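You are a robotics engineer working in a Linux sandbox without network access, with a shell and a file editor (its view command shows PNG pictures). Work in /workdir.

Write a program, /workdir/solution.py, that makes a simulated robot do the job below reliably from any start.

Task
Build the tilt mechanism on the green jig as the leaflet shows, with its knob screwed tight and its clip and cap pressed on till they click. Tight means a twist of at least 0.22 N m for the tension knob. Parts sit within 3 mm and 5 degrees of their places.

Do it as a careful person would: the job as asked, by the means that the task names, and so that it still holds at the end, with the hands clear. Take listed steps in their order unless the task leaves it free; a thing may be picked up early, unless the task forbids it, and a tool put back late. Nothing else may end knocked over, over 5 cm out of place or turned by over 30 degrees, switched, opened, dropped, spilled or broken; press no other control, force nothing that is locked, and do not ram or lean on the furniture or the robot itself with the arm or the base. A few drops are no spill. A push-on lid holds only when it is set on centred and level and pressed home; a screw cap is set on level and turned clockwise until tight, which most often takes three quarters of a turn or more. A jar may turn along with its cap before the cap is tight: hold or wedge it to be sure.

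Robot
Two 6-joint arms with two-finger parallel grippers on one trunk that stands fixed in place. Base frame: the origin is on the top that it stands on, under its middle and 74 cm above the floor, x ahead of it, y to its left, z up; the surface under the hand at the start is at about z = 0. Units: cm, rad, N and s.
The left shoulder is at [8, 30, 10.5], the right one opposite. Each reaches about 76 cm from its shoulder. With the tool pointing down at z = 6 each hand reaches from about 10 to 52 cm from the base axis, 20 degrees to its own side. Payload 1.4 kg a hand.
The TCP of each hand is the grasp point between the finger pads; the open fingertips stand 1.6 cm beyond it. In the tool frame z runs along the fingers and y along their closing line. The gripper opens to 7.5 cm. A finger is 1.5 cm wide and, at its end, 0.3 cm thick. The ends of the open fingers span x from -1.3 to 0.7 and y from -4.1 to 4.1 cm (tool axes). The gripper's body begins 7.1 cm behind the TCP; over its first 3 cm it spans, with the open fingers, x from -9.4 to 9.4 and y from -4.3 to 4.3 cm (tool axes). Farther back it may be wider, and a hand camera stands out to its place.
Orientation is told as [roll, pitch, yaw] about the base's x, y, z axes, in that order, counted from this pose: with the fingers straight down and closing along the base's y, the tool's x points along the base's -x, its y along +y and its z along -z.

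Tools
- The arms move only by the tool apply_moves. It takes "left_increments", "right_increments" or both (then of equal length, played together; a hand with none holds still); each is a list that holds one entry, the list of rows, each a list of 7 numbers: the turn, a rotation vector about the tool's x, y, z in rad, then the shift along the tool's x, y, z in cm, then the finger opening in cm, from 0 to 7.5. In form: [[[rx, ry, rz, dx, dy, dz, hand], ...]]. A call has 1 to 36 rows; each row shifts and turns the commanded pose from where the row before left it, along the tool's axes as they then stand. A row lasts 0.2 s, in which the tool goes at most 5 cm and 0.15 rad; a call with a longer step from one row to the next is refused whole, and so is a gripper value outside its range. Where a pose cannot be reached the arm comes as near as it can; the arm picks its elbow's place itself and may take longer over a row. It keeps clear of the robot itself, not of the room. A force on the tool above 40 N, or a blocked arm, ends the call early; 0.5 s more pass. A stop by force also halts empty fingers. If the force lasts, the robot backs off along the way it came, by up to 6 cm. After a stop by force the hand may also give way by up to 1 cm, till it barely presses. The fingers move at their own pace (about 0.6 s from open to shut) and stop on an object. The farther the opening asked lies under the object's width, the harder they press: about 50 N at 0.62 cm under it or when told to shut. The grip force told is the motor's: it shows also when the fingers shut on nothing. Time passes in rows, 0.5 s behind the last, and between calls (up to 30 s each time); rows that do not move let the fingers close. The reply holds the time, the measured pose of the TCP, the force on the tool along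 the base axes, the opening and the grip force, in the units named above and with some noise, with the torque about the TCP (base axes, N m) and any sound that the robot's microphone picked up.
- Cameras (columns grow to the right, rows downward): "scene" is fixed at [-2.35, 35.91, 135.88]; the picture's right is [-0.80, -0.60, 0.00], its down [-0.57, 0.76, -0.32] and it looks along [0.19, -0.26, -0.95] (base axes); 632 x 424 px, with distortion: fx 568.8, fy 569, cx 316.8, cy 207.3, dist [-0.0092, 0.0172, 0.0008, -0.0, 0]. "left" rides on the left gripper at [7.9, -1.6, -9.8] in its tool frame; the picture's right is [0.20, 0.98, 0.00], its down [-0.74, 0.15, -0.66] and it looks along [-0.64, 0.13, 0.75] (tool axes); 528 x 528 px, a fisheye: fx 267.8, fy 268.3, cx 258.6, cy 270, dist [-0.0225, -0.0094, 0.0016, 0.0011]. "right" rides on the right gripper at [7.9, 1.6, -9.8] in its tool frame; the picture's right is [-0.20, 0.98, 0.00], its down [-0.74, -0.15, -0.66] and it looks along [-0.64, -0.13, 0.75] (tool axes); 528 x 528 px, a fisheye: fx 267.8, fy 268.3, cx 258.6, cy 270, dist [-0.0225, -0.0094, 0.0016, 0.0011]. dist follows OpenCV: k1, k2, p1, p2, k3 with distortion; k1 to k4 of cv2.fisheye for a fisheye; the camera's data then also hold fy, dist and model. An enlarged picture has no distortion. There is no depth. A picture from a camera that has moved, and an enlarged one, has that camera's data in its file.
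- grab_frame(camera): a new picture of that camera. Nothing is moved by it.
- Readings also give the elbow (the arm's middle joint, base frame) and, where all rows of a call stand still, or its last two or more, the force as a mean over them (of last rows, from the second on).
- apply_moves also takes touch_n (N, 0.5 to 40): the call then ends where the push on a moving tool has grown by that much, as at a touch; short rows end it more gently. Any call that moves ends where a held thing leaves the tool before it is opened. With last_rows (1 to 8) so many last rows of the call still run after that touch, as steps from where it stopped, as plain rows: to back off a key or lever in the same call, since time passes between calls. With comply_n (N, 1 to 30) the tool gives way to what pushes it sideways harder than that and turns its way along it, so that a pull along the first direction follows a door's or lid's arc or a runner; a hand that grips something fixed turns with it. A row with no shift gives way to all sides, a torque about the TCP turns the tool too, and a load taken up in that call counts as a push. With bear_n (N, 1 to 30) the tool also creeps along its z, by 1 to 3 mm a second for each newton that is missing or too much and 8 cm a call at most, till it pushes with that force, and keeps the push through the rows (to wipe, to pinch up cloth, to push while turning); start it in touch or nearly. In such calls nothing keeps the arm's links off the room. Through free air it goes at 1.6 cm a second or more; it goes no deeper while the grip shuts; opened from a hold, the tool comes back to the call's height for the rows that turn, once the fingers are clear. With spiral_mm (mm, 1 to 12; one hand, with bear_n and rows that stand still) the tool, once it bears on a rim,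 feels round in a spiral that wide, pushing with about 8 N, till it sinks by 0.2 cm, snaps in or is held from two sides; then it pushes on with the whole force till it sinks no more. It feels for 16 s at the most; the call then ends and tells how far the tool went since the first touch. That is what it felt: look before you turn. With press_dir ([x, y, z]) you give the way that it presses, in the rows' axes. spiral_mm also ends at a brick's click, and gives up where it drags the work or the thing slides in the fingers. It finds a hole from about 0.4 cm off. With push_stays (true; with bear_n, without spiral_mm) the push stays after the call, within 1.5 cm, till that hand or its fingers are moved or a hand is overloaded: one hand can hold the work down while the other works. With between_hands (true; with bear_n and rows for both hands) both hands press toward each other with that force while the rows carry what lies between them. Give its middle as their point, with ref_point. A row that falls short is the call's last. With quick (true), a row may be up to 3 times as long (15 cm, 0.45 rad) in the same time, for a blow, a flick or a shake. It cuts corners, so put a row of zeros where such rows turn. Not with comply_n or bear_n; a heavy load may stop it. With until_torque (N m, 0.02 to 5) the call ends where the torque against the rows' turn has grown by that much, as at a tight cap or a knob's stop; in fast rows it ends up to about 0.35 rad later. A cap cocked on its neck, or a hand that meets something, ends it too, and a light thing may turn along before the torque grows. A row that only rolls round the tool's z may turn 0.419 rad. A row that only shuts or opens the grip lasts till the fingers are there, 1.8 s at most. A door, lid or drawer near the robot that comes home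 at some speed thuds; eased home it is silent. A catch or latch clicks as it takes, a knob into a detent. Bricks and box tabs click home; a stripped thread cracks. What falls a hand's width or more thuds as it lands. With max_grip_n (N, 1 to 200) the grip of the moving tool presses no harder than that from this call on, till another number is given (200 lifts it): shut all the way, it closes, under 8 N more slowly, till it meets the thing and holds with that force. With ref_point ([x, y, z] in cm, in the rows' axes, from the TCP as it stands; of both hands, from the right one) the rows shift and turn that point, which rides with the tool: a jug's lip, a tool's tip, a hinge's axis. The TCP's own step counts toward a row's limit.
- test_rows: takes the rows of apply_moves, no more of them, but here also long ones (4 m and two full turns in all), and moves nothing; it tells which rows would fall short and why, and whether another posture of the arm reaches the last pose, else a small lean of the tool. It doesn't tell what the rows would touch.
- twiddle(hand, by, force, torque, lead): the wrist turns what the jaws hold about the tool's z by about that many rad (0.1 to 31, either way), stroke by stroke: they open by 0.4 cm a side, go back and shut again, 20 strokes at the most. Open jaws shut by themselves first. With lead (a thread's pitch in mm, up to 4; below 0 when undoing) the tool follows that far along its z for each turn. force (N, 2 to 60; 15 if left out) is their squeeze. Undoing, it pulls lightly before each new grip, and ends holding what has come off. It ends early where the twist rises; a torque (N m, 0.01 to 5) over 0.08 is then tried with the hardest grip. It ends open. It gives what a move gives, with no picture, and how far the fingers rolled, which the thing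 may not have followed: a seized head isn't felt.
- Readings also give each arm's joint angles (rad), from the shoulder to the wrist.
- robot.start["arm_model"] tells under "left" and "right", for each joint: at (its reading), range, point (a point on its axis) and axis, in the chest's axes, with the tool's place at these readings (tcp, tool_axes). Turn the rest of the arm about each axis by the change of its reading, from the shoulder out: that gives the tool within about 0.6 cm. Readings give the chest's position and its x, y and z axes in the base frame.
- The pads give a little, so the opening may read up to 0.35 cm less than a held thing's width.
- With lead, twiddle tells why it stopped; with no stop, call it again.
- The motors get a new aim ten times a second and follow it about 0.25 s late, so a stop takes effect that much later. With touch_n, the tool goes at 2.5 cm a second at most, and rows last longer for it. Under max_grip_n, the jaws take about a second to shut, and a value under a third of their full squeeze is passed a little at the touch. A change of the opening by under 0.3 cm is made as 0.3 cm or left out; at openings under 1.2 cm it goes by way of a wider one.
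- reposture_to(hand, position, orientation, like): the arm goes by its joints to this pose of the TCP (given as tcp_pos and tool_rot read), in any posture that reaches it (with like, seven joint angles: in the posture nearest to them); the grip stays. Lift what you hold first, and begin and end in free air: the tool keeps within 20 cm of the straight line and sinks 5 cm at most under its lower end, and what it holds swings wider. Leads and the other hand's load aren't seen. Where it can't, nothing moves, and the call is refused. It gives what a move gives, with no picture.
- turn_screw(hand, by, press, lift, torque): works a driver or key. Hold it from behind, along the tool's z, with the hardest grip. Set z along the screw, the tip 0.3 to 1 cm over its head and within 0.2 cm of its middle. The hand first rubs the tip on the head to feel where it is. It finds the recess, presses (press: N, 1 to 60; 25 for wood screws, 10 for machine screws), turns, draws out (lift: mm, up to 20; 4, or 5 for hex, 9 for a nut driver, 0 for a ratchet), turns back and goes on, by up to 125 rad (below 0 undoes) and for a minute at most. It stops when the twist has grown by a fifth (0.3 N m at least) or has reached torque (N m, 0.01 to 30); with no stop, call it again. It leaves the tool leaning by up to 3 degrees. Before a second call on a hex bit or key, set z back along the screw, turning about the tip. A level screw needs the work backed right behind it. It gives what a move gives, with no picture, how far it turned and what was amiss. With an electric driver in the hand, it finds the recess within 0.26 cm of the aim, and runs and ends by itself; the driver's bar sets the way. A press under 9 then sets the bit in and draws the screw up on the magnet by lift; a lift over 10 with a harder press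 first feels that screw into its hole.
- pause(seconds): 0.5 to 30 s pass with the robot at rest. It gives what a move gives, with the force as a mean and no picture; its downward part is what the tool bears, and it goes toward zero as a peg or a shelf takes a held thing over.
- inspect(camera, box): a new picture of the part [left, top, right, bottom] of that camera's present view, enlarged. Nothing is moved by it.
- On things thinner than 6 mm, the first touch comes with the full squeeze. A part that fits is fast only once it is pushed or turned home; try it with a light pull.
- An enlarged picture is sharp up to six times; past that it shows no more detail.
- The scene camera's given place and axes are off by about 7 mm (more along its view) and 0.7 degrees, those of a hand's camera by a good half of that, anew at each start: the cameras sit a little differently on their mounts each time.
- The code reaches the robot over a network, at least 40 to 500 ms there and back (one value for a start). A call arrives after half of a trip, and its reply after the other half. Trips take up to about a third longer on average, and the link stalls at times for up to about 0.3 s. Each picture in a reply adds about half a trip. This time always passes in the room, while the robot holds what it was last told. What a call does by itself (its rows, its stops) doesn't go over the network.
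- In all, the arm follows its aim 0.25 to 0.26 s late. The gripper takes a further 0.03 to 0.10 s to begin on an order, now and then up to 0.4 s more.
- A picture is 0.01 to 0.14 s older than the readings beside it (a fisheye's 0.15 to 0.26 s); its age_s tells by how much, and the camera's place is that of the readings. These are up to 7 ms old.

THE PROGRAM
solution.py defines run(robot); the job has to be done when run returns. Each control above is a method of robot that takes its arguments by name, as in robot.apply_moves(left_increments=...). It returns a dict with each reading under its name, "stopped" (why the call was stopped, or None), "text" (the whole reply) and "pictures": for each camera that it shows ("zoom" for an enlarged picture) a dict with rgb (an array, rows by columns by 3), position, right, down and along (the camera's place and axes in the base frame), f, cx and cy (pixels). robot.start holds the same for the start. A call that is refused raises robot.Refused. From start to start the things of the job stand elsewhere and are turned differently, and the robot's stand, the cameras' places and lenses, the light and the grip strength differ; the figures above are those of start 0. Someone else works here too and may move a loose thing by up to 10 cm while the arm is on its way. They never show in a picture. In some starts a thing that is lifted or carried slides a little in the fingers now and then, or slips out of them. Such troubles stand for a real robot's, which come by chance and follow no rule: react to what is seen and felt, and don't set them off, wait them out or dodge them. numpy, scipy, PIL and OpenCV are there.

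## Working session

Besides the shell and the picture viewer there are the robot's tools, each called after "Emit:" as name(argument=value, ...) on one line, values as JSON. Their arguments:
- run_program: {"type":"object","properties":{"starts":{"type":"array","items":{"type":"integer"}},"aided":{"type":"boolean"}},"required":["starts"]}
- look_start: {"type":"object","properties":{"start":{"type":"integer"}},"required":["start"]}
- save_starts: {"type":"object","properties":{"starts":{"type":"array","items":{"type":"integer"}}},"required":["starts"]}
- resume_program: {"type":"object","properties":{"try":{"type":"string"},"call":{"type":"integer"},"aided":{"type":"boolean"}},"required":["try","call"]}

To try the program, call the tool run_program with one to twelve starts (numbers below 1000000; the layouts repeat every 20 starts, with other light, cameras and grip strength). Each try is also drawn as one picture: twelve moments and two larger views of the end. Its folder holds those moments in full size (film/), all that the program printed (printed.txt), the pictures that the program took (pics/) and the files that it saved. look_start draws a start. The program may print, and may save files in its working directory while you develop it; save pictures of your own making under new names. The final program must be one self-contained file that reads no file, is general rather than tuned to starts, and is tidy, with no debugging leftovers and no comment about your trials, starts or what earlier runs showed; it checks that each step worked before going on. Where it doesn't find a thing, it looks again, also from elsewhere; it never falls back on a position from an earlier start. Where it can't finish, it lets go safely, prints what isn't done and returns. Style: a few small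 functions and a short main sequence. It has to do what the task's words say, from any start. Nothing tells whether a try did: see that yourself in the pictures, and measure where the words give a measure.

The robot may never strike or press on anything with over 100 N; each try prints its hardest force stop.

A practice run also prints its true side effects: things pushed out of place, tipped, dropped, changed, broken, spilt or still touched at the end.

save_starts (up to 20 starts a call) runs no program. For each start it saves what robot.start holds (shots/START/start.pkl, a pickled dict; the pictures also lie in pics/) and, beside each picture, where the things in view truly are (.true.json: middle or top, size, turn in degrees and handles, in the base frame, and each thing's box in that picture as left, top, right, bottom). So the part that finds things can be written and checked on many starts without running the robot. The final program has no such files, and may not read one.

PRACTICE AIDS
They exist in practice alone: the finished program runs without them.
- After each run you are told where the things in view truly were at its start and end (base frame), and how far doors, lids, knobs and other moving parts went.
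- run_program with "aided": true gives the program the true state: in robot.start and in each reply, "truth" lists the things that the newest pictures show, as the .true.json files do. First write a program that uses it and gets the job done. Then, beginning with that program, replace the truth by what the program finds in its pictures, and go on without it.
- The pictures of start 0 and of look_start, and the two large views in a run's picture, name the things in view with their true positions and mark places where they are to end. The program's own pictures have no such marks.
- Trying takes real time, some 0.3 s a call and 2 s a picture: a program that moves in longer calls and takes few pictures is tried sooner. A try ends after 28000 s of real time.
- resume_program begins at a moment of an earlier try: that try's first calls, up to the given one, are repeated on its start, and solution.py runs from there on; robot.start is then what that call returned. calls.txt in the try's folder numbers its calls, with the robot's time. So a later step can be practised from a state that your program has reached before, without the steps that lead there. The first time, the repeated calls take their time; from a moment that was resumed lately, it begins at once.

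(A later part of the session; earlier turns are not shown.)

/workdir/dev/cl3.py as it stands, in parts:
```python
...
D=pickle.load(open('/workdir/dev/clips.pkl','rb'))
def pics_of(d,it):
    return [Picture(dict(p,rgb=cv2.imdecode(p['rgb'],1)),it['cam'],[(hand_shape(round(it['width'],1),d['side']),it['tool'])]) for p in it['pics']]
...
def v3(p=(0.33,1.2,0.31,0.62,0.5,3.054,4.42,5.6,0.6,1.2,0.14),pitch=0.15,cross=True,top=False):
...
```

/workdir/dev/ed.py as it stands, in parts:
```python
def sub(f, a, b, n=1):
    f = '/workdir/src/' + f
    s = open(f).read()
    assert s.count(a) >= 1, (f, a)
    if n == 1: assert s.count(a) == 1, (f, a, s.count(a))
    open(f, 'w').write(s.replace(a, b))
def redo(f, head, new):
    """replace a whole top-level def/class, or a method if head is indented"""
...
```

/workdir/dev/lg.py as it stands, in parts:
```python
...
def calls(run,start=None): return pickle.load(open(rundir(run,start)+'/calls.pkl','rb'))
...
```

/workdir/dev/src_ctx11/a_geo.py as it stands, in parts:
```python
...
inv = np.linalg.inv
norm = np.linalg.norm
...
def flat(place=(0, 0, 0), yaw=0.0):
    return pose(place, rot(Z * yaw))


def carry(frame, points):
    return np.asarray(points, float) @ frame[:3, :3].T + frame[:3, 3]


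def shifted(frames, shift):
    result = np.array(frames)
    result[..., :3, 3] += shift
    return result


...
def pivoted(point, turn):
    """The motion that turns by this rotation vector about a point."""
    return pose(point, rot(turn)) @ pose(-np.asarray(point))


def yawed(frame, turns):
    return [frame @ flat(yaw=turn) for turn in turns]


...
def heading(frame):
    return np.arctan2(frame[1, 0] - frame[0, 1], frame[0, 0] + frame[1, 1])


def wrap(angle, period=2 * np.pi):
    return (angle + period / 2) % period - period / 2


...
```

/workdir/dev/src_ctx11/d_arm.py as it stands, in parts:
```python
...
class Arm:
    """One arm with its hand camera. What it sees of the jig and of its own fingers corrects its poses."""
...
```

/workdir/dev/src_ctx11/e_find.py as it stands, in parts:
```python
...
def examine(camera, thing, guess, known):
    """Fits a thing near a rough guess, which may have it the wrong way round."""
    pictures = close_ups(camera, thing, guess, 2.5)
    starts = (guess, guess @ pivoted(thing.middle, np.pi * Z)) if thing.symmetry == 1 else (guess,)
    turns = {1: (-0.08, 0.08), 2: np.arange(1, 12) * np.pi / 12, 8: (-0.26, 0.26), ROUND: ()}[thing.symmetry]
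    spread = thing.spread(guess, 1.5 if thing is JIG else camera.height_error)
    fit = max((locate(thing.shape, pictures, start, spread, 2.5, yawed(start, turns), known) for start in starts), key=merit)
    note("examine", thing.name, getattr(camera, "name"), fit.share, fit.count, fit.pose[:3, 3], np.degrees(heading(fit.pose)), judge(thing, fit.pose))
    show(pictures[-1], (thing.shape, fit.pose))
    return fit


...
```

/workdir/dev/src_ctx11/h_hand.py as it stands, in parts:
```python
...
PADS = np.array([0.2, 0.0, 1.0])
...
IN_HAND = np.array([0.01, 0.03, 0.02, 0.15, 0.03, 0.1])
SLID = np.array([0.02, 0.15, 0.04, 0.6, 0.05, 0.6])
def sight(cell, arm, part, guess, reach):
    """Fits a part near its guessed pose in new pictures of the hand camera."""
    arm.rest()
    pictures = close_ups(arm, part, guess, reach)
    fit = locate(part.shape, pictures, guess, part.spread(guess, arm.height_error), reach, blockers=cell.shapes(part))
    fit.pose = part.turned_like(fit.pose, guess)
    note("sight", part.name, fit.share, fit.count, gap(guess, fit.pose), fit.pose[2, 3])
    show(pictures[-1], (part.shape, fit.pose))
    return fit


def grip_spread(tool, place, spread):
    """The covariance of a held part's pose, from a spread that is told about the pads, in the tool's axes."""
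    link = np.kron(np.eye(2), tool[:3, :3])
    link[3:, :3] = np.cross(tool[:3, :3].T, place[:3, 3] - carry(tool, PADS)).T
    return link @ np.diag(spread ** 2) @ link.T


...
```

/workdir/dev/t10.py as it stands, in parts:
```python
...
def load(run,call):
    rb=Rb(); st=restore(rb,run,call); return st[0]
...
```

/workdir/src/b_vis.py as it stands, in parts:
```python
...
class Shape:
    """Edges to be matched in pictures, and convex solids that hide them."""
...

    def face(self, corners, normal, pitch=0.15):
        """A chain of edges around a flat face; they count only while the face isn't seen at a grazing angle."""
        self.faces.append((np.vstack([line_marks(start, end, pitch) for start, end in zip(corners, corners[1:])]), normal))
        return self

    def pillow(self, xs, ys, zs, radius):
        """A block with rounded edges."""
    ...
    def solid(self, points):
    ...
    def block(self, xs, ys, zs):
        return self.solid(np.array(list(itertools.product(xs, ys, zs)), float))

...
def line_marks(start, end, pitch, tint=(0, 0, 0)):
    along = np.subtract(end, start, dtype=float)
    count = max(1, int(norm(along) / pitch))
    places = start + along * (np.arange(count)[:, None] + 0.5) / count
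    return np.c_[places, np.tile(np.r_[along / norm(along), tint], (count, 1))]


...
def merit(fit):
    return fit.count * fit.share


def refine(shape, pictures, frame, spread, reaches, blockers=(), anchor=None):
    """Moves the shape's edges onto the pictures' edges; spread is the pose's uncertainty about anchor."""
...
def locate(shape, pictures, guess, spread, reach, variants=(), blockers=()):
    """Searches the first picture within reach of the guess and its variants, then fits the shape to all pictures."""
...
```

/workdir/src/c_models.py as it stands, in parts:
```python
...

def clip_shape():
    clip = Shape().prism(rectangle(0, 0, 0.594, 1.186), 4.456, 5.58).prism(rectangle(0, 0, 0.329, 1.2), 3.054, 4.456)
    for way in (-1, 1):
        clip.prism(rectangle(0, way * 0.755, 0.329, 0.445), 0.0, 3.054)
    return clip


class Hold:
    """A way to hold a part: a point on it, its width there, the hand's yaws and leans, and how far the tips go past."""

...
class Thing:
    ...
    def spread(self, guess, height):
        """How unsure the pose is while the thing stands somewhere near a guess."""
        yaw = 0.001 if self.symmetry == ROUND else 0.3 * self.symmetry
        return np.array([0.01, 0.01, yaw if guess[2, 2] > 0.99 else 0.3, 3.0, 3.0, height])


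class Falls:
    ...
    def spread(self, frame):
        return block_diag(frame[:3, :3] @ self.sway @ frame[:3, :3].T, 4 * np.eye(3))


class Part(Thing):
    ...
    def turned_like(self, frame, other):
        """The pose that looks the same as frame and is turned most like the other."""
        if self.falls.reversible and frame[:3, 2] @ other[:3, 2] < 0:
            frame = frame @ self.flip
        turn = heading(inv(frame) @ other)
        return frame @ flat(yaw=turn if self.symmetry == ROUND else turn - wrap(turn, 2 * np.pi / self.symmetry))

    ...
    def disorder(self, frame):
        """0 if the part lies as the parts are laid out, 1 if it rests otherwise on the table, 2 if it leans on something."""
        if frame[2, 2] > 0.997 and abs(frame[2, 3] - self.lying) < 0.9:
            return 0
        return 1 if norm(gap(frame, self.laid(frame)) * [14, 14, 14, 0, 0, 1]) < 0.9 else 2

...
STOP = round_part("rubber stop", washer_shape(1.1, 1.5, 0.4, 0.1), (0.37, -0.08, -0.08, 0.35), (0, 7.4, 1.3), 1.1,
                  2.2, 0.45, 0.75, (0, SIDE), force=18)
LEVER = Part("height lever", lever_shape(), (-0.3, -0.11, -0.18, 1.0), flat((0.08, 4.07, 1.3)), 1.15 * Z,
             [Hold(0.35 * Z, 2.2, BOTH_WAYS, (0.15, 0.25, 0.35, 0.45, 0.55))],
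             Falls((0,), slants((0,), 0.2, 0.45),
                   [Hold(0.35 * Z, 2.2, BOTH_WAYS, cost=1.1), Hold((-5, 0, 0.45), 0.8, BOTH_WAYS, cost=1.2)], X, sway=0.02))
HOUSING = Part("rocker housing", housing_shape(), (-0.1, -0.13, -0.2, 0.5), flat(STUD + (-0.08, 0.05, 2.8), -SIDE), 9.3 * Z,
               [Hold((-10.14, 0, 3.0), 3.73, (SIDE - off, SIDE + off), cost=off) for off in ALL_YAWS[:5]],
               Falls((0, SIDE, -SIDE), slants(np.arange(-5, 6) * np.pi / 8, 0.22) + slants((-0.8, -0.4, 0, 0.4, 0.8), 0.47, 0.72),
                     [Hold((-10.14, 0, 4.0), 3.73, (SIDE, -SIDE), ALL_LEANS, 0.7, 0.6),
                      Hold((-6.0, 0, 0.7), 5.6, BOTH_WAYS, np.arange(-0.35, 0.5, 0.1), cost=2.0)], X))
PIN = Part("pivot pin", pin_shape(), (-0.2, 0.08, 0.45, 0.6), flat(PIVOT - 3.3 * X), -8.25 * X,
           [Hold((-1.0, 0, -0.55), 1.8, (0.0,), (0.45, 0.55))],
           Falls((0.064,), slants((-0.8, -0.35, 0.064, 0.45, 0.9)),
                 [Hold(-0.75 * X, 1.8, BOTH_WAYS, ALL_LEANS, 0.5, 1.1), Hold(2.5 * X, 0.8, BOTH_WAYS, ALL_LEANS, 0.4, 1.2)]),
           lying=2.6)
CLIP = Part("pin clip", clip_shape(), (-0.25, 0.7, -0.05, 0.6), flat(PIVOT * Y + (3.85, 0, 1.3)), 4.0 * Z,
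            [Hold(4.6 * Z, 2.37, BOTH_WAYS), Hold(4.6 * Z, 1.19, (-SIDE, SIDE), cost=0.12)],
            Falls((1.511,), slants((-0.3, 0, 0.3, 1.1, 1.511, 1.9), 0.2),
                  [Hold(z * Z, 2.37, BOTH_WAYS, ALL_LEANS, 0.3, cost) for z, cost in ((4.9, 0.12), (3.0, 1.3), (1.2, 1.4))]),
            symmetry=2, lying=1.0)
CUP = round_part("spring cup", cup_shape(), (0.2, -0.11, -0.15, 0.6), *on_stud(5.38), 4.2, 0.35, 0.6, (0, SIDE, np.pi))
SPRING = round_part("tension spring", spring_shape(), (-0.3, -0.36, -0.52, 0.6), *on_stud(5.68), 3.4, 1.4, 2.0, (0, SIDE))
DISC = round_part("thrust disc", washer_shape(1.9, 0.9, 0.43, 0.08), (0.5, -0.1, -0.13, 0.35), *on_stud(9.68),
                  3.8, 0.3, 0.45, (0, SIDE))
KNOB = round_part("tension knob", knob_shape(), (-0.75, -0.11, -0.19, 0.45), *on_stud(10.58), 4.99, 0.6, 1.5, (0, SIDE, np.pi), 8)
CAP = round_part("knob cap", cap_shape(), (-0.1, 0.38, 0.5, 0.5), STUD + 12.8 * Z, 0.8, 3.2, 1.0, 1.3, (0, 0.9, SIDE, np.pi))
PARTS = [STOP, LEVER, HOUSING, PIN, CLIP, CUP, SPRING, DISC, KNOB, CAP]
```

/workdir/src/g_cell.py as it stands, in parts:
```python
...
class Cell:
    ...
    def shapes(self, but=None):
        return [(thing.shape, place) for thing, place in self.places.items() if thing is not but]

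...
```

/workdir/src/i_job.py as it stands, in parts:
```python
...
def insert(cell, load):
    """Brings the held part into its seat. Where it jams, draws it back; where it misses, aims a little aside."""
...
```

View /workdir/pics/a.png

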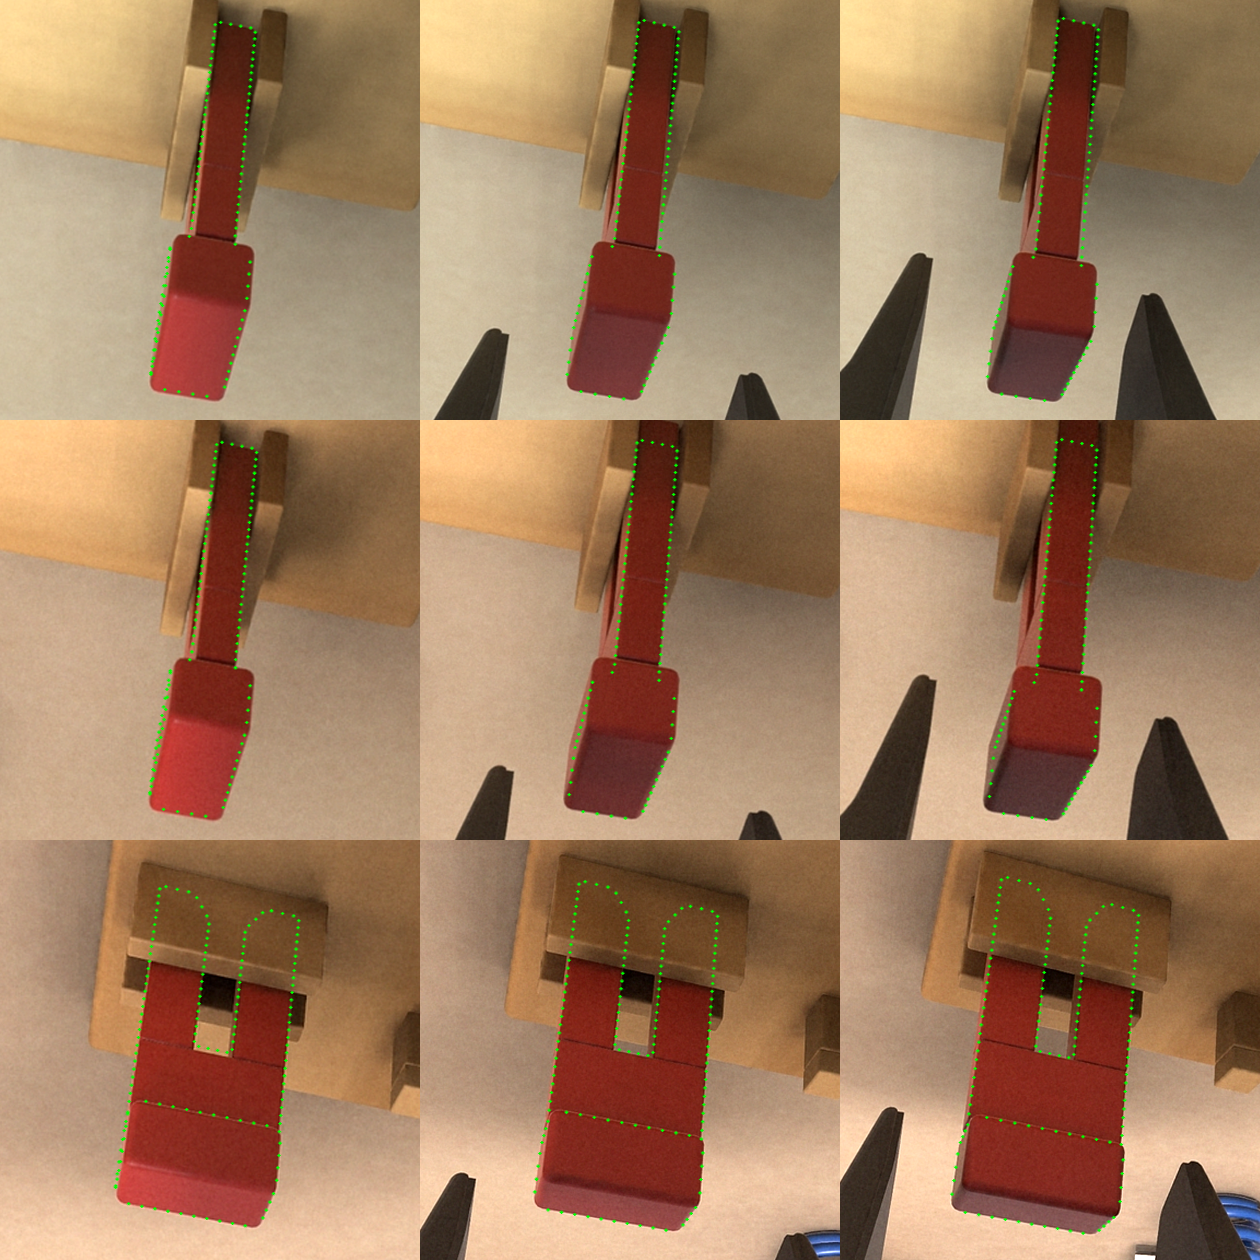

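```bash
cd /workdir/dev; cat > cl8.py <<'EOF'
import sys; sys.path.insert(0,'/workdir/dev')
from cl3 import *
from multiprocessing import Pool
solution.note=lambda *a: None
def face(s,corners,normal,k,pw):
    c=np.array(corners,float)
    s.faces.append((np.vstack([line_marks(a,b,norm(b-a)**pw/k) for a,b in zip(c,c[1:])]),normal)); return s
def v4(k=10,pw=0.5,lip=True,seam=False,crease=False,p=(0.33,1.2,0.31,0.62,0.5,3.054,4.42,5.6,0.6,1.2,0.14)):
    t,w,g,c,ch,zb,zh,zt,hx,hy,r=p
    clip=Shape().pillow((-hx,hx),(-hy,hy),(zh,zt),r).block((-t,t),(-w,w),(zb,zh+0.1))
    half=np.array([(w,zh),(w,0),(c,0),(g,ch),(g,zb)])
    rim=np.vstack([half,half[::-1]*(-1,1)])
    for way in (-1,1):
        clip.solid(np.array([(x,way*y,z) for x in (-t,t) for y,z in half]))
        face(clip,np.c_[np.full(len(rim),way*t),rim],way*X,k,pw)
        face(clip,[(-t,way*w,zh),(-t,way*w,0),(t,way*w,0),(t,way*w,zh)]+[(-t,way*w,zh)]*lip,way*Y,k,pw)
        if seam: face(clip,[(way*t,-w,zb),(way*t,w,zb)],way*X,k,pw)
        if crease: face(clip,[(-hx+r,way*(hy-.04),zt-.04),(hx-r,way*(hy-.04),zt-.04)],way*Y,k,pw)
    return clip
MODELS={'old':CLIP.shape,'v3n':v3(cross=False),'a':v4(),'b':v4(pw=1,k=12),'c':v4(crease=True),'d':v4(k=7),'e':v4(k=10,pw=1,crease=True),'f':v4(k=7,crease=True)}
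def chain(args):
    k,name,off,sh=args
    d=D[k]; shape=MODELS[name]
    items=[x for x in d['items'] if not x['held']][-3:]
    it=items[0]
    true=flat((it['true'][0],it['true'][1],1.0),np.radians(it['yaw']+90))
    guess=shifted(true@flat(yaw=np.radians(off)),sh)
    res=[]
    def row(f,P,it): return [np.degrees(wrap(heading(P)-np.radians(it['yaw']+90),np.pi)),f.share,norm((carry(P,2.8*Z)-it['true'])[:2])]
    for n,it in enumerate(items):
        pics=pics_of(d,it)
        if n==0:
            fit=locate(shape,pics,guess,CLIP.spread(guess,Arm.height_error),2.5,yawed(guess,np.arange(1,12)*np.pi/12),[])
        else:
            fit=locate(shape,pics,guess,CLIP.spread(guess,Arm.height_error),0.6,blockers=[])
        guess=CLIP.turned_like(fit.pose,guess)
        res+=row(fit,guess,it)
    # held: same tool-relative pose as in the run, corrected by the difference in the pre-grasp estimate
    taken=d['taken']@inv(CLIP.turned_like(d['origin'],guess))@guess if 0 else None
    o=d['origin']; g=CLIP.turned_like(guess,o)
    taken=d['taken']@inv(o)@g; taken=shifted(taken,-Y*carry(taken,4.6*Z)[1]); held=taken
    for it in [x for x in d['items'] if x['held']][:2]:
        pics=pics_of(d,it); T=it['tool']@taken
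        f=refine(shape,pics,it['tool']@held,grip_spread(it['tool'],T,SPREAD),(0.15,0.1,0.06,0.05),(),T)
        slid=locate(shape,pics,it['tool']@held,grip_spread(it['tool'],it['tool']@held,SLID),0.9,[it['tool']@pivoted(PADS,a*w)@held for a in (.05,.12,.2) for w in (Y,-Y)],())
        if merit(slid)>1.2*merit(f)+8: f=slid; taken=inv(it['tool'])@f.pose
        held=inv(it['tool'])@f.pose
        res+=row(f,f.pose,it)
    return [d['side'],d['width']]+res
SPREAD=IN_HAND
if __name__=='__main__':
    for name in sys.argv[1:]:
        with Pool(2) as p: r=np.array(p.map(chain,[(k,name,off,sh) for k in range(len(D)) for off,sh in ((4,[.3,-.3,0]),(-9,[-.7,.9,0]))]))
        print(name)
        for side,w in ((1,2.37),(-1,2.37),(1,1.19)):
            m=r[(r[:,0]==side)&(r[:,1]==w)]
            print(' ',side,w,' | '.join(f'{m[:,2+3*n].mean():4.1f}±{m[:,2+3*n].std():.1f} <{np.abs(m[:,2+3*n]).max():.1f} sh {m[:,3+3*n].mean():.2f}>{m[:,3+3*n].min():.2f} p{m[:,4+3*n].max():.2f}' for n in range(5)))
EOF
time python3 cl8.py old v3n a b c d e f
```

```text
Traceback (most recent call last):
  File "/workdir/dev/cl8.py", line 53, in <module>
    with Pool(2) as p: r=np.array(p.map(chain,[(k,name,off,sh) for k in range(len(D)) for off,sh in ((4,[.3,-.3,0]),(-9,[-.7,.9,0]))]))
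                         ~~~~~~~~^^^^^^^^^^^^^^^^^^^^^^^^^^^^^^^^^^^^^^^^^^^^^^^^^^^^^^^^^^^^^^^^^^^^^^^^^^^^^^^^^^^^^^^^^^^^^^^^^^^^^^
ValueError: setting an array element with a sequence. The requested array has an inhomogeneous shape after 1 dimensions. The detected shape was (66,) + inhomogeneous part.

real	0m28.083s
user	0m48.950s
sys	0m1.498s
```

```bash
cd /workdir/dev; sed -i 's/    return \[d\[.side.\],d\[.width.\]\]+res$/    return ([d["side"],d["width"]]+res+res[-3:]*2)[:17]/' cl8.py; time python3 cl8.py old v3n a b c d e f
```

```text
old
  1 2.37  1.8±2.3 <9.3 sh 0.61>0.48 p1.85 |  2.3±2.0 <8.5 sh 0.64>0.52 p0.75 |  2.5±2.0 <9.4 sh 0.65>0.54 p0.43 |  1.9±2.6 <9.4 sh 0.71>0.59 p0.25 |  1.8±2.5 <9.1 sh 0.75>0.61 p0.23
  -1 2.37 -1.6±1.8 <10.4 sh 0.63>0.44 p0.45 | -2.3±1.8 <9.7 sh 0.61>0.39 p0.49 | -2.2±1.2 <4.8 sh 0.61>0.50 p0.51 | -1.9±1.1 <4.0 sh 0.77>0.68 p0.48 | -2.0±1.1 <4.0 sh 0.75>0.67 p0.39
  1 1.19  1.6±1.9 <6.5 sh 0.69>0.62 p0.63 |  1.5±2.7 <8.5 sh 0.66>0.61 p0.72 |  1.7±3.2 <10.0 sh 0.66>0.60 p0.69 | -0.0±4.4 <9.1 sh 0.69>0.57 p1.09 | -0.1±4.2 <9.1 sh 0.67>0.59 p0.93
v3n
  1 2.37  1.7±1.9 <7.3 sh 0.62>0.53 p0.63 |  1.2±1.6 <5.7 sh 0.65>0.57 p0.34 |  0.7±1.0 <3.0 sh 0.66>0.57 p0.29 | -0.1±2.0 <5.0 sh 0.89>0.82 p0.25 | -0.1±1.9 <4.7 sh 0.87>0.76 p0.18
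  -1 2.37 -0.8±1.4 <6.2 sh 0.68>0.47 p0.47 | -0.3±0.6 <1.6 sh 0.66>0.57 p0.47 | -0.3±0.7 <1.6 sh 0.64>0.52 p0.50 | -0.1±0.8 <2.0 sh 0.88>0.69 p0.43 | -0.0±0.8 <1.6 sh 0.90>0.84 p0.31
  1 1.19  1.3±0.4 <1.8 sh 0.75>0.71 p0.65 |  0.6±0.8 <1.7 sh 0.71>0.60 p1.30 |  0.3±0.7 <1.2 sh 0.75>0.69 p1.37 | -1.7±3.0 <6.9 sh 0.69>0.58 p1.08 | -2.0±2.8 <6.5 sh 0.72>0.54 p0.90
a
  1 2.37  2.4±2.5 <8.7 sh 0.58>0.46 p1.90 |  1.6±1.6 <4.5 sh 0.57>0.44 p1.81 |  1.6±1.5 <3.9 sh 0.59>0.45 p1.65 |  0.6±2.2 <4.5 sh 0.85>0.78 p0.28 |  0.6±2.0 <4.0 sh 0.86>0.76 p0.19
  -1 2.37 -1.6±2.9 <11.9 sh 0.60>0.40 p1.22 | -1.5±2.9 <11.5 sh 0.58>0.38 p1.02 | -1.3±2.6 <11.3 sh 0.58>0.41 p1.02 | -1.0±2.3 <9.5 sh 0.83>0.65 p0.42 | -0.9±2.3 <9.5 sh 0.87>0.65 p0.36
  1 1.19  1.3±0.2 <1.8 sh 0.78>0.73 p0.56 |  0.0±0.6 <1.2 sh 0.77>0.67 p0.49 | -0.1±0.4 <0.7 sh 0.79>0.73 p0.46 | -1.8±2.9 <6.8 sh 0.69>0.57 p1.03 | -1.7±2.8 <6.4 sh 0.72>0.62 p0.86
b
  1 2.37  2.5±2.1 <7.4 sh 0.55>0.46 p2.06 |  1.4±1.3 <4.6 sh 0.52>0.37 p1.96 |  1.6±1.5 <4.0 sh 0.55>0.42 p1.73 |  0.8±2.6 <5.7 sh 0.77>0.62 p0.44 |  0.7±2.3 <5.4 sh 0.81>0.74 p0.28
  -1 2.37 -0.8±2.1 <11.5 sh 0.55>0.36 p1.33 | -0.9±2.0 <11.3 sh 0.52>0.40 p1.54 | -0.9±1.5 <8.0 sh 0.52>0.39 p1.25 | -0.6±1.3 <6.4 sh 0.80>0.64 p0.42 | -0.5±1.3 <6.4 sh 0.85>0.64 p0.62
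  1 1.19  1.4±0.2 <1.7 sh 0.77>0.74 p0.56 | -0.2±0.2 <0.5 sh 0.83>0.79 p0.49 | -0.2±0.2 <0.5 sh 0.84>0.83 p0.47 | -1.6±2.1 <5.2 sh 0.72>0.63 p0.42 | -1.6±1.9 <4.8 sh 0.72>0.68 p0.26
c
  1 2.37  2.4±2.5 <8.7 sh 0.58>0.46 p1.90 |  1.6±1.6 <4.5 sh 0.57>0.44 p1.81 |  1.6±1.5 <3.9 sh 0.59>0.45 p1.65 |  0.6±2.2 <4.5 sh 0.85>0.78 p0.28 |  0.6±2.0 <4.0 sh 0.86>0.76 p0.19
  -1 2.37 -1.6±2.9 <11.9 sh 0.60>0.40 p1.22 | -1.5±2.9 <11.5 sh 0.58>0.38 p1.02 | -1.3±2.6 <11.3 sh 0.58>0.41 p1.02 | -1.0±2.3 <9.5 sh 0.83>0.65 p0.42 | -0.9±2.3 <9.5 sh 0.87>0.65 p0.36
  1 1.19  1.3±0.3 <1.8 sh 0.74>0.72 p0.62 |  0.3±0.8 <1.4 sh 0.70>0.63 p0.49 | -0.1±0.5 <0.8 sh 0.76>0.70 p0.47 | -1.7±2.9 <6.8 sh 0.69>0.52 p1.03 | -1.8±2.7 <6.4 sh 0.71>0.58 p0.86
d
  1 2.37  1.4±1.5 <6.5 sh 0.61>0.52 p0.59 |  1.2±1.3 <4.8 sh 0.62>0.47 p0.35 |  1.2±1.3 <3.7 sh 0.64>0.51 p0.43 |  0.3±2.3 <5.2 sh 0.83>0.68 p0.26 |  0.3±2.2 <4.9 sh 0.84>0.73 p0.21
  -1 2.37 -0.3±0.6 <1.6 sh 0.67>0.57 p0.33 | -0.8±1.2 <3.8 sh 0.63>0.57 p0.47 | -0.6±1.5 <5.6 sh 0.61>0.52 p0.50 | -0.4±1.4 <5.7 sh 0.85>0.75 p0.42 | -0.3±1.4 <5.8 sh 0.88>0.82 p0.31
  1 1.19  1.5±0.2 <1.8 sh 0.78>0.76 p0.57 |  0.1±0.6 <1.2 sh 0.76>0.65 p0.49 | -0.1±0.3 <0.5 sh 0.81>0.75 p0.47 | -1.8±2.8 <6.6 sh 0.70>0.61 p0.93 | -1.8±2.6 <6.2 sh 0.72>0.65 p0.75
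e
  1 2.37  1.9±2.1 <7.2 sh 0.56>0.47 p2.03 |  1.2±1.4 <5.0 sh 0.54>0.43 p1.96 |  1.6±1.4 <4.0 sh 0.57>0.41 p1.72 |  0.8±2.4 <5.7 sh 0.76>0.63 p0.45 |  0.6±2.1 <5.0 sh 0.81>0.73 p0.29
  -1 2.37 -0.8±2.0 <11.4 sh 0.58>0.40 p1.14 | -1.0±2.0 <11.5 sh 0.54>0.40 p1.30 | -0.8±1.5 <8.9 sh 0.54>0.38 p1.26 | -0.5±1.4 <7.2 sh 0.80>0.63 p0.41 | -0.4±1.4 <7.2 sh 0.85>0.63 p0.35
  1 1.19  0.9±0.3 <1.3 sh 0.73>0.70 p0.64 | -0.2±0.2 <0.5 sh 0.75>0.70 p0.49 | -0.2±0.2 <0.5 sh 0.82>0.77 p0.47 | -1.4±2.2 <5.1 sh 0.77>0.74 p0.42 | -1.4±1.8 <4.6 sh 0.75>0.64 p0.30
f
  1 2.37  1.4±1.5 <6.5 sh 0.61>0.52 p0.59 |  1.2±1.3 <4.8 sh 0.62>0.47 p0.35 |  1.2±1.3 <3.7 sh 0.64>0.51 p0.43 |  0.3±2.3 <5.2 sh 0.83>0.68 p0.26 |  0.3±2.2 <4.9 sh 0.84>0.73 p0.21
  -1 2.37 -0.3±0.6 <1.6 sh 0.67>0.57 p0.33 | -0.8±1.2 <3.8 sh 0.63>0.57 p0.47 | -0.6±1.5 <5.6 sh 0.61>0.52 p0.50 | -0.4±1.4 <5.7 sh 0.85>0.75 p0.42 | -0.3±1.4 <5.8 sh 0.88>0.82 p0.31
  1 1.19  1.4±0.3 <1.9 sh 0.75>0.72 p0.62 |  0.1±0.7 <1.4 sh 0.72>0.61 p0.49 | -0.1±0.3 <0.5 sh 0.79>0.74 p0.47 | -1.7±2.7 <6.7 sh 0.68>0.55 p1.01 | -1.7±2.5 <6.4 sh 0.71>0.61 p0.84
real	4m40.230s
user	8m23.227s
sys	0m8.567s
```

```bash
cd /workdir/dev; cat > cl9.py <<'EOF'
import sys; sys.path.insert(0,'/workdir/dev')
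import cl8; from cl8 import *
def v5(k=6.67,pw=0,kx=None,cheeks=False,seam=False,p=(0.33,1.2,0.31,0.62,0.5,3.054,4.42,5.6,0.6,1.2,0.14)):
    t,w,g,c,ch,zb,zh,zt,hx,hy,r=p
    clip=Shape().pillow((-hx,hx),(-hy,hy),(zh,zt),r).block((-t,t),(-w,w),(zb,zh+0.1))
    half=np.array([(w,zh),(w,0),(c,0),(g,ch),(g,zb)])
    rim=np.vstack([half,half[::-1]*(-1,1)])
    for way in (-1,1):
        clip.solid(np.array([(x,way*y,z) for x in (-t,t) for y,z in half]))
        face(clip,np.c_[np.full(len(rim),way*t),rim],way*X,k,pw)
        face(clip,[(-t,way*w,zh),(-t,way*w,0),(t,way*w,0),(t,way*w,zh),(-t,way*w,zh)],way*Y,k,pw)
        if cheeks: clip.block((way*0.42,way*0.85),(-1.55,1.55),(0,1.5))
    return clip
PAIRS={'g':dict(k=6.67,pw=0),'h':dict(k=8,pw=0.5),'i':dict(k=10,pw=1),'j':dict(k=10,pw=0.5)}
def chain(args):
    k,name,off,sh=args
    d=D[k]; shape=v5(cheeks=True,**PAIRS[name]); free=v5(**PAIRS[name])
    items=[x for x in d['items'] if not x['held']][-3:]
    it=items[0]
    true=flat((it['true'][0],it['true'][1],1.0),np.radians(it['yaw']+90))
    guess=shifted(true@flat(yaw=np.radians(off)),sh)
    res=[]
    def row(f,P,it): return [np.degrees(wrap(heading(P)-np.radians(it['yaw']+90),np.pi)),f.share,norm((carry(P,2.8*Z)-it['true'])[:2])]
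    for n,it in enumerate(items):
        pics=pics_of(d,it)
        if n==0: fit=locate(shape,pics,guess,CLIP.spread(guess,Arm.height_error),2.5,yawed(guess,np.arange(1,12)*np.pi/12),[])
        else: fit=locate(shape,pics,guess,CLIP.spread(guess,Arm.height_error),0.6,blockers=[])
        guess=CLIP.turned_like(fit.pose,guess)
        res+=row(fit,guess,it)
    return [d["side"],d["width"]]+res
if __name__=='__main__':
    for name in sys.argv[1:]:
        with Pool(2) as p: r=np.array(p.map(chain,[(k,name,off,sh) for k in range(len(D)) for off,sh in ((4,[.3,-.3,0]),(-9,[-.7,.9,0]))]))
        print(name)
        for side,w in ((1,2.37),(-1,2.37),(1,1.19)):
            m=r[(r[:,0]==side)&(r[:,1]==w)]
            print(' ',side,w,' | '.join(f'{m[:,2+3*n].mean():4.1f}±{m[:,2+3*n].std():.1f} <{np.abs(m[:,2+3*n]).max():.1f} sh {m[:,3+3*n].mean():.2f}>{m[:,3+3*n].min():.2f} p{m[:,4+3*n].max():.2f}' for n in range(3)))
EOF
time python3 cl9.py g h i j
```

```text
g
  1 2.37  2.1±2.1 <7.9 sh 0.77>0.68 p0.54 |  1.2±1.5 <5.4 sh 0.85>0.75 p0.35 |  0.6±1.0 <3.0 sh 0.85>0.75 p0.29
  -1 2.37 -0.4±0.6 <1.6 sh 0.89>0.75 p0.35 | -0.4±0.6 <1.4 sh 0.89>0.82 p0.47 | -0.2±0.9 <2.3 sh 0.87>0.74 p0.71
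  1 1.19  1.4±0.3 <1.8 sh 0.77>0.75 p0.56 |  0.0±0.8 <1.6 sh 0.73>0.62 p0.49 | -0.3±0.5 <0.8 sh 0.75>0.71 p0.47
h
  1 2.37  1.8±1.6 <6.6 sh 0.76>0.67 p0.60 |  1.2±1.6 <5.7 sh 0.82>0.65 p0.34 |  1.0±1.5 <4.8 sh 0.82>0.65 p0.29
  -1 2.37 -0.4±0.6 <1.7 sh 0.89>0.75 p0.35 | -0.4±0.8 <3.8 sh 0.87>0.79 p0.47 | -0.2±0.8 <1.9 sh 0.85>0.74 p0.50
  1 1.19  1.4±0.2 <1.8 sh 0.78>0.75 p0.56 |  0.0±0.6 <1.2 sh 0.77>0.66 p0.49 | -0.0±0.4 <0.6 sh 0.80>0.74 p0.47
i
  1 2.37  1.2±1.2 <3.1 sh 0.77>0.69 p0.60 |  1.3±1.2 <3.6 sh 0.79>0.62 p0.48 |  1.7±1.4 <4.0 sh 0.83>0.62 p0.43
  -1 2.37 -0.4±0.7 <1.8 sh 0.86>0.76 p0.33 | -0.5±1.1 <3.8 sh 0.84>0.77 p0.47 | -0.5±1.1 <3.3 sh 0.83>0.69 p0.50
  1 1.19  1.2±0.0 <1.3 sh 0.78>0.75 p0.56 | -0.2±0.2 <0.5 sh 0.84>0.80 p0.49 | -0.2±0.2 <0.5 sh 0.86>0.81 p0.46
j
  1 2.37  1.6±1.1 <4.2 sh 0.76>0.67 p0.56 |  1.0±0.9 <3.3 sh 0.82>0.66 p0.35 |  0.6±0.9 <2.6 sh 0.82>0.71 p0.29
  -1 2.37 -0.5±0.7 <2.0 sh 0.88>0.76 p0.34 | -0.4±0.8 <2.7 sh 0.87>0.81 p0.47 | -0.3±0.7 <1.7 sh 0.85>0.71 p0.50
  1 1.19  1.3±0.2 <1.8 sh 0.78>0.73 p0.56 |  0.0±0.6 <1.2 sh 0.77>0.67 p0.49 | -0.1±0.4 <0.7 sh 0.79>0.73 p0.46
real	1m24.603s
user	2m28.938s
sys	0m4.005s
```

```bash
cd /workdir/src; cp -r /workdir/src /workdir/dev/src_ctx12a; PYTHONPATH=/workdir/dev python3 - <<'EOF'
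from ed import *
redo('b_vis.py','    def face(','''    def face(self, corners, normal):
        """A chain of edges around a flat face; they count only while the face isn't seen at a grazing angle."""
        rim = [line_marks(start, end, 0.1 * np.sqrt(norm(np.subtract(end, start)))) for start, end in zip(corners, corners[1:])]
        self.faces.append((np.vstack(rim), normal))
        return self
''') if 0 else sub('b_vis.py','''    def face(self, corners, normal, pitch=0.15):
        """A chain of edges around a flat face; they count only while the face isn't seen at a grazing angle."""
        self.faces.append((np.vstack([line_marks(start, end, pitch) for start, end in zip(corners, corners[1:])]), normal))
''','''    def face(self, corners, normal):
        """A chain of edges around a flat face; they count only while the face isn't seen at a grazing angle."""
        rim = [line_marks(start, end, 0.1 * np.sqrt(norm(end - start))) for start, end in zip(corners, corners[1:])]
        self.faces.append((np.vstack(rim), normal))
''')
redo('c_models.py','def clip_shape(','''def clip_shape():
    clip = Shape().pillow((-0.6, 0.6), (-1.2, 1.2), (4.42, 5.6), 0.14).block((-0.33, 0.33), (-1.2, 1.2), (3.054, 4.52))
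    leg = np.array([(0.33, 1.2, 4.42), (0.33, 1.2, 0), (0.33, 0.62, 0), (0.33, 0.31, 0.5), (0.33, 0.31, 3.054)])
    for way in (-1, 1):
        clip.solid(np.vstack([leg, leg * (-1, 1, 1)]) * (1, way, 1))
        clip.face(np.vstack([leg, leg[::-1] * (1, -1, 1)]) * (way, 1, 1), way * X)
        clip.face(np.vstack([leg[:2], leg[1::-1] * (-1, 1, 1), leg[0]]) * (1, way, 1), way * Y)
    return clip
''')
sub('c_models.py','''PARTS = [STOP, LEVER, HOUSING, PIN, CLIP, CUP, SPRING, DISC, KNOB, CAP]
''','''PARTS = [STOP, LEVER, HOUSING, PIN, CLIP, CUP, SPRING, DISC, KNOB, CAP]
SLOTTED = clip_shape().block((0.42, 0.85), (-1.55, 1.55), (0, 1.5)).block((-0.85, -0.42), (-1.55, 1.55), (0, 1.5))


def as_seen(thing, place):
    """The shape that shows in pictures: where the clip stands in its rest, two cheeks hide its legs."""
    return SLOTTED if thing is CLIP and not CLIP.disorder(place) else thing.shape
''')
sub('e_find.py','''    fit = max((locate(thing.shape, pictures, start, spread, 2.5, yawed(start, turns), known) for start in starts), key=merit)
''','''    shape = as_seen(thing, guess)
    fit = max((locate(shape, pictures, start, spread, 2.5, yawed(start, turns), known) for start in starts), key=merit)
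''')
sub('h_hand.py','''    fit = locate(part.shape, pictures, guess, part.spread(guess, arm.height_error), reach, blockers=cell.shapes(part))
''','''    spread = part.spread(guess, arm.height_error)
    fit = locate(as_seen(part, guess), pictures, guess, spread, reach, blockers=cell.shapes(part))
''')
EOF
./mk.sh z_all.py; cd /workdir; grep -h "examine pin clip scene" runs/035_*/notes.txt | cut -c1-150; python3 - <<'EOF'
import pickle
s,L=pickle.load(open('/workdir/runs/035_start220/calls.pkl','rb'))
for i,(n,k,r) in enumerate(L[:24]): print(i+1,n,{a:b for a,b in k.items() if 'incr' not in a})
EOF
head -30 runs/035_start220/notes.txt | cut -c1-160; cat src/y_dev.py
```

```text
   9 examine pin clip scene 0.39 66.06 [-8.17 -22.96 1.00] 126.71 
   9 examine pin clip scene 0.33 49.90 [-9.99 -26.48 1.00] -4.25 
   9 examine pin clip scene 0.54 41.93 [-17.35 -14.41 1.00] -9.92 
   9 examine pin clip scene 0.59 95.29 [-5.80 -22.45 1.01] -18.28 
   9 examine pin clip scene 0.31 38.30 [-0.89 -26.38 1.00] -0.62 
   9 examine pin clip scene 0.52 67.84 [-2.04 -21.69 1.00] 0.68 
   9 examine pin clip scene 0.52 64.48 [-5.70 -22.76 1.00] 14.10 
   9 examine pin clip scene 0.44 54.66 [-0.59 -22.59 1.00] 12.82 
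   9 examine pin clip scene 0.58 74.24 [-12.85 -21.40 1.00] 8.96 
   9 examine pin clip scene 0.43 58.01 [-16.56 -19.31 1.00] 105.95 
1 apply_moves {}
2 apply_moves {}
3 pause {'seconds': 0.5}
4 grab_frame {'camera': 'scene'}
5 inspect {'camera': 'scene', 'box': [210, 107, 349, 247]}
6 inspect {'camera': 'scene', 'box': [210, 109, 349, 248]}
7 grab_frame {'camera': 'scene'}
8 grab_frame {'camera': 'scene'}
9 inspect {'camera': 'scene', 'box': [330, 98, 401, 169]}
10 grab_frame {'camera': 'scene'}
11 inspect {'camera': 'scene', 'box': [373, 189, 444, 260]}
12 grab_frame {'camera': 'scene'}
13 inspect {'camera': 'scene', 'box': [294, 194, 364, 264]}
14 grab_frame {'camera': 'scene'}
15 inspect {'camera': 'scene', 'box': [314, 113, 384, 184]}
16 grab_frame {'camera': 'scene'}
17 inspect {'camera': 'scene', 'box': [103, 193, 201, 291]}
18 grab_frame {'camera': 'scene'}
19 inspect {'camera': 'scene', 'box': [288, 73, 359, 143]}
20 inspect {'camera': 'scene', 'box': [148, 310, 219, 381]}
21 grab_frame {'camera': 'scene'}
22 inspect {'camera': 'scene', 'box': [150, 276, 245, 370]}
23 inspect {'camera': 'scene', 'box': [310, 0, 387, 77]}
24 inspect {'camera': 'scene', 'box': [239, 326, 337, 424]}
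   4 guess green jig 0.64 [40.00 -2.00 0.00]
   5 examine green jig scene 0.97 542.39 [39.89 -2.01 -0.16] -0.14 
   6 scene jig 0.95 [0.10 0.84 0.01 -0.02 0.01 -0.12]
   7 leaflet 0.76 [24.71 -0.66 0.15]
   8 guess pin clip 0.56 [-7.50 -23.67 1.00]
   9 examine pin clip scene 0.39 66.06 [-8.17 -22.96 1.00] 126.71 
  10 guess tension spring 0.58 [-31.86 -14.07 0.00]
  11 examine tension spring scene 0.78 45.00 [-31.90 -13.85 -0.01] 0.14 
  12 guess knob cap 0.62 [-18.89 0.63 0.00]
  13 examine knob cap scene 0.94 120.00 [-19.12 0.68 -0.01] 0.14 
  14 guess pivot pin 0.30 [-10.14 -17.22 2.60]
  15 examine pivot pin scene 0.78 150.31 [-10.55 -17.52 2.59] -11.23 
  16 guess rocker housing 0.75 [9.96 40.41 0.00]
  17 examine rocker housing scene 0.88 371.34 [9.74 40.56 0.05] 78.34 
  18 guess tension knob 0.67 [6.50 -21.97 0.00]
  19 examine tension knob scene 0.66 130.10 [6.12 -21.83 -0.01] -10.03 
  19 guess tension knob 0.45 [-16.00 44.64 0.00]
  20 examine tension knob scene 0.28 57.94 [-15.99 44.64 -0.00] -3.21 
  21 guess height lever 0.43 [-12.57 33.74 0.00]
  22 examine height lever scene 0.50 120.43 [-11.93 33.71 0.01] -69.78 
  22 guess height lever 0.32 [20.50 -40.89 0.00]
  23 examine height lever scene 0.39 66.19 [21.87 -51.54 -0.00] -84.13 
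  23 guess height lever 0.30 [-38.32 38.01 0.00]
  24 examine height lever scene 0.29 44.76 [-37.95 35.06 -0.00] 91.39 
  24 guess height lever 0.29 [-39.52 -31.80 0.00]
  25 examine height lever scene 0.21 31.75 [-39.07 -31.86 0.00] -96.55 
  26 guess spring cup 0.66 [-19.54 -8.04 0.00]
  27 examine spring cup scene 0.74 146.39 [-19.63 -7.94 -0.01] 0.14 
  27 guess spring cup 0.58 [-14.14 -34.69 0.00]
  28 examine spring cup scene 0.41 81.00 [-14.42 -34.41 0.00] 0.14 
import pickle as _pk, time as _tm, os as _os
np.set_printoptions(precision=2, suppress=True, linewidth=220)
_T0 = _tm.time(); _LOG = []; _N = [0]
def _fmt(a):
    if isinstance(a, np.ndarray):
        if a.shape == (6,): a = np.r_[np.degrees(a[:3]), a[3:]]
        return '[' + ' '.join(f'{v:.2f}' for v in a.ravel()) + ']'
    return f'{a:.2f}' if isinstance(a, float) else str(a)
def note(*args):
    with open('notes.txt', 'a') as f: f.write(f'{len(_LOG):4d} ' + ' '.join(_fmt(a) for a in args) + '\n')
def overlay(pic, *items):
    im = (255 * (pic.data['rgb'] / 255.) ** .7).astype(np.uint8)
    for j, (shape, T) in enumerate(items):
        m, uv, n = pic.outline(shape, T)
        for p, q in zip(uv, n):
            t = np.array([-q[1], q[0]]) * 1.0
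            cv2.line(im, tuple(((p - t) * 16).astype(int)), tuple(((p + t) * 16).astype(int)), [(255, 0, 255), (0, 255, 255), (255, 255, 0)][j % 3], 1, cv2.LINE_AA, 4)
    return im
def show(pic, *items):
    _os.makedirs('ov', exist_ok=True); _N[0] += 1
    cv2.imwrite(f'ov/{len(_LOG):04d}_{_N[0]:03d}.jpg', overlay(pic, *items)[:, :, ::-1], [1, 92])
def dump_scene(pic):
    _os.makedirs('ov', exist_ok=True); cv2.imwrite(f'ov/{len(_LOG):04d}_000.jpg', np.clip(np.exp(pic.tone) - 16, 0, 255).astype(np.uint8)[:, :, ::-1])
DROP = dict(parts=set())
def practice_drop(load):
    if load.part in DROP['parts'] and (load.seats or not DROP.get('late')):
        DROP['parts'].remove(load.part); DROP['now'] = 1 if DROP['rng'].random() < DROP.get('early', 0.6) else int(DROP['rng'].integers(2, DROP.get('last', 16)))
_CUR = {}
_search, _close_ups, _examine_fallen = search, close_ups, examine_fallen
def search(cell, camera, thing, near=None):
    _CUR['cell'] = cell; return _search(cell, camera, thing, near)
def close_ups(*a):
    _CUR['pics'] = _close_ups(*a); return _CUR['pics']
def examine_fallen(camera, part, guess, *a):
    fit = _examine_fallen(camera, part, guess, *a); t = judge.truth.get(part.name)
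    if t is not None and 'cell' in _CUR:
        cell = _CUR['cell']; enc = lambda d: dict(d, rgb=cv2.imencode('.png', d['rgb'])[1]); _os.makedirs('cases', exist_ok=True)
        whole = next(r['pictures'][k['camera']] for n, k, r in _LOG[::-1] if n == 'grab_frame')
        _pk.dump(dict(part=part.name, guess=guess, reach=1.2 + part.size / 8, places={k.name: v for k, v in cell.places.items()}, base=cell.base,
            leaflet=cell.fixtures.get(LEAFLET), rest=cell.fixtures.get(REST), pics=[enc(p.data) for p in _CUR['pics']], whole=whole, cam=_CUR['pics'][0].pose,
            hand=None if camera.name == 'scene' else (round(camera.width, 1), camera.side, camera.tool), before=enc(cell.before.data),
            true=np.array(t['centre']) - judge.jig, tilt=t['tilt'], yaw=t['yaw'], size=t.get('size'), share=fit.share, pose=fit.pose), open(f'cases/{len(_LOG):04d}.pkl', 'wb'))
    return fit
class Spy:
    """Logs every call; can first replay the log of an earlier try."""
    def __init__(s, robot, replay=None, upto=0):
        s.robot, s.start, s.old = robot, robot.start, []
        if replay:
            s.start, old = _pk.load(open(replay, 'rb')); s.old = old[:upto]
        s.Refused = getattr(robot, 'Refused', Exception)
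    def __getattr__(s, name):
        def call(**kw):
            if len(_LOG) < len(s.old):
                n, k, r = s.old[len(_LOG)]
                assert n == name, (len(_LOG), n, name)
                r = dict(r)
                if r.get('pictures'): r['pictures'] = {c: dict(p, rgb=cv2.imdecode(p['rgb'], 1)) for c, p in r['pictures'].items()}
            elif name == 'apply_moves' and DROP.get('now') and not DROP.update(now=DROP['now'] - 1) and not DROP['now']:
                key = next(iter(kw)); rows = [list(x) for x in kw[key][0]]; k = DROP['rng'].integers(int(len(rows) * DROP.get('late', 0)), len(rows)); rows += [[0.0] * 7] * 3
                for row in rows[k:]: row[6] = 7.5 if len(rows) > 7 else min(7.5, _LOG[-1][2].get(key[:-10] + 'grip_width', 5) + 1.2)
                s.robot.apply_moves(**{key: [rows[:k + 3]]})
                r = dict(s.robot.apply_moves(**{key: [[[0] * 7]]}), stopped='practice'); note('PRACTICE DROP at row', k, 'of', len(rows))
            else:
                r = getattr(s.robot, name)(**kw)
            keep = dict(r)
            if r.get('pictures'): keep['pictures'] = {c: dict(p, rgb=cv2.imencode('.png', p['rgb'])[1]) for c, p in r['pictures'].items()}
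            _LOG.append((name, kw, keep)); judge.feed(r)
            extra = [l for l in r['text'].split('\n') if not l.startswith(('time', 'left_', 'right_', 'chest', 'left joints allow', 'right joints allow', 'stops so far')) and l.strip()]
            if name not in ('grab_frame', 'inspect', 'test_rows') and extra: note('   >>', name, ' | '.join(extra)[:300])
            return r
        return call
    def save(s):
        _pk.dump((s.start, _LOG), open('calls.pkl', 'wb'))
        note('real time', _tm.time() - _T0, 'cpu', _tm.process_time())
def _named():
    g = dict(globals()); d = {k: v for k, v in g.items() if isinstance(v, (Thing, Shape)) or (isinstance(v, type) and v.__module__ == Part.__module__)}
    for p in PARTS:
        d[p.name + '.shape'] = p.shape
        for i, h in enumerate(p.holds + p.falls.holds): d[f'{p.name}.{i}'] = h
    return d
def checkpoint(tag, *state):
    ids = {id(v): k for k, v in _named().items()}
    class P(_pk.Pickler):
        def persistent_id(s, o): return 'robot' if isinstance(o, Spy) else ids.get(id(o))
    _os.makedirs('cp', exist_ok=True); note('CHECKPOINT', tag)
    with open(f'cp/{len(_LOG)}.pkl', 'wb') as f: P(f).dump(state)
def restore(robot, run, call):
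    import glob
    d = dict(_named(), robot=robot)
    class U(_pk.Unpickler):
        def persistent_load(s, k): return d[k]
    _LOG.extend([('old', {}, {})] * call)
    robot.start = _pk.load(open(glob.glob(f'/workdir/runs/{run}*/calls.pkl')[0], 'rb'))[0]
    judge.jig = None; judge.feed(robot.start)
    return U(open(glob.glob(f'/workdir/runs/{run}*/cp/{call}.pkl')[0], 'rb')).load()
def true_places(start):
    t = {x['name']: x for x in start['truth']}
    jig = pose([*t['mounting plate']['centre'][:2], 0]); out = {}
    for part in PARTS:
        x = t.get(part.name)
        if x is None: continue
        turn, off = {'height lever': (90, 5.4), 'rocker housing': (0, 6.3), 'pivot pin': (90, -3.35), 'pin clip': (90, 0)}.get(part.name, (0, 0))
        out[part] = inv(jig) @ flat([*x['centre'][:2], part.lying], np.radians(x['yaw'] + turn)) @ pose([off, 0, 0])
    return jig, out

class _Judge:
    """True state beside an estimate, in aided runs."""
    base = np.eye(4); truth = {}; jig = None
    def feed(s, r):
        for t in r.get('truth') or []:
            s.truth[t['name']] = t
            if t['name'] == 'mounting plate' and s.jig is None: s.jig = np.array([*t['centre'][:2], 0])
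    def __call__(s, thing, place=None, jig=None):
        t = s.truth.get(thing.name)
        if t is None or s.jig is None: return ''
        c = np.array(t['centre']) - s.jig
        if jig is not None:
            lo, hi = thing.shape.skin.min(0), thing.shape.skin.max(0)
            return f"est-true {_fmt(carry(inv(jig) @ place, (lo + hi) / 2) - c)} tilt {t['tilt']}"
        if place is None: return f"TRUE {_fmt(c)} yaw {t['yaw']} tilt {t['tilt']}"
        T = true_places(dict(truth=[t, dict(name='mounting plate', centre=s.jig)]))[1][thing]
        d = norm(carry(T, thing.middle) - carry(place, thing.middle))
        return f"{'RIGHT' if d < 2 else 'WRONG'} {d:.2f} {np.degrees(wrap(heading(place) - heading(T), 2 * np.pi / thing.symmetry)) if thing.symmetry < 9 else 0:.1f}"
judge = _Judge()
def run(robot):
    spy = Spy(robot); judge.truth = {}; judge.jig = None; judge.feed(robot.start)
    try: job(spy)
    finally: spy.save()
```

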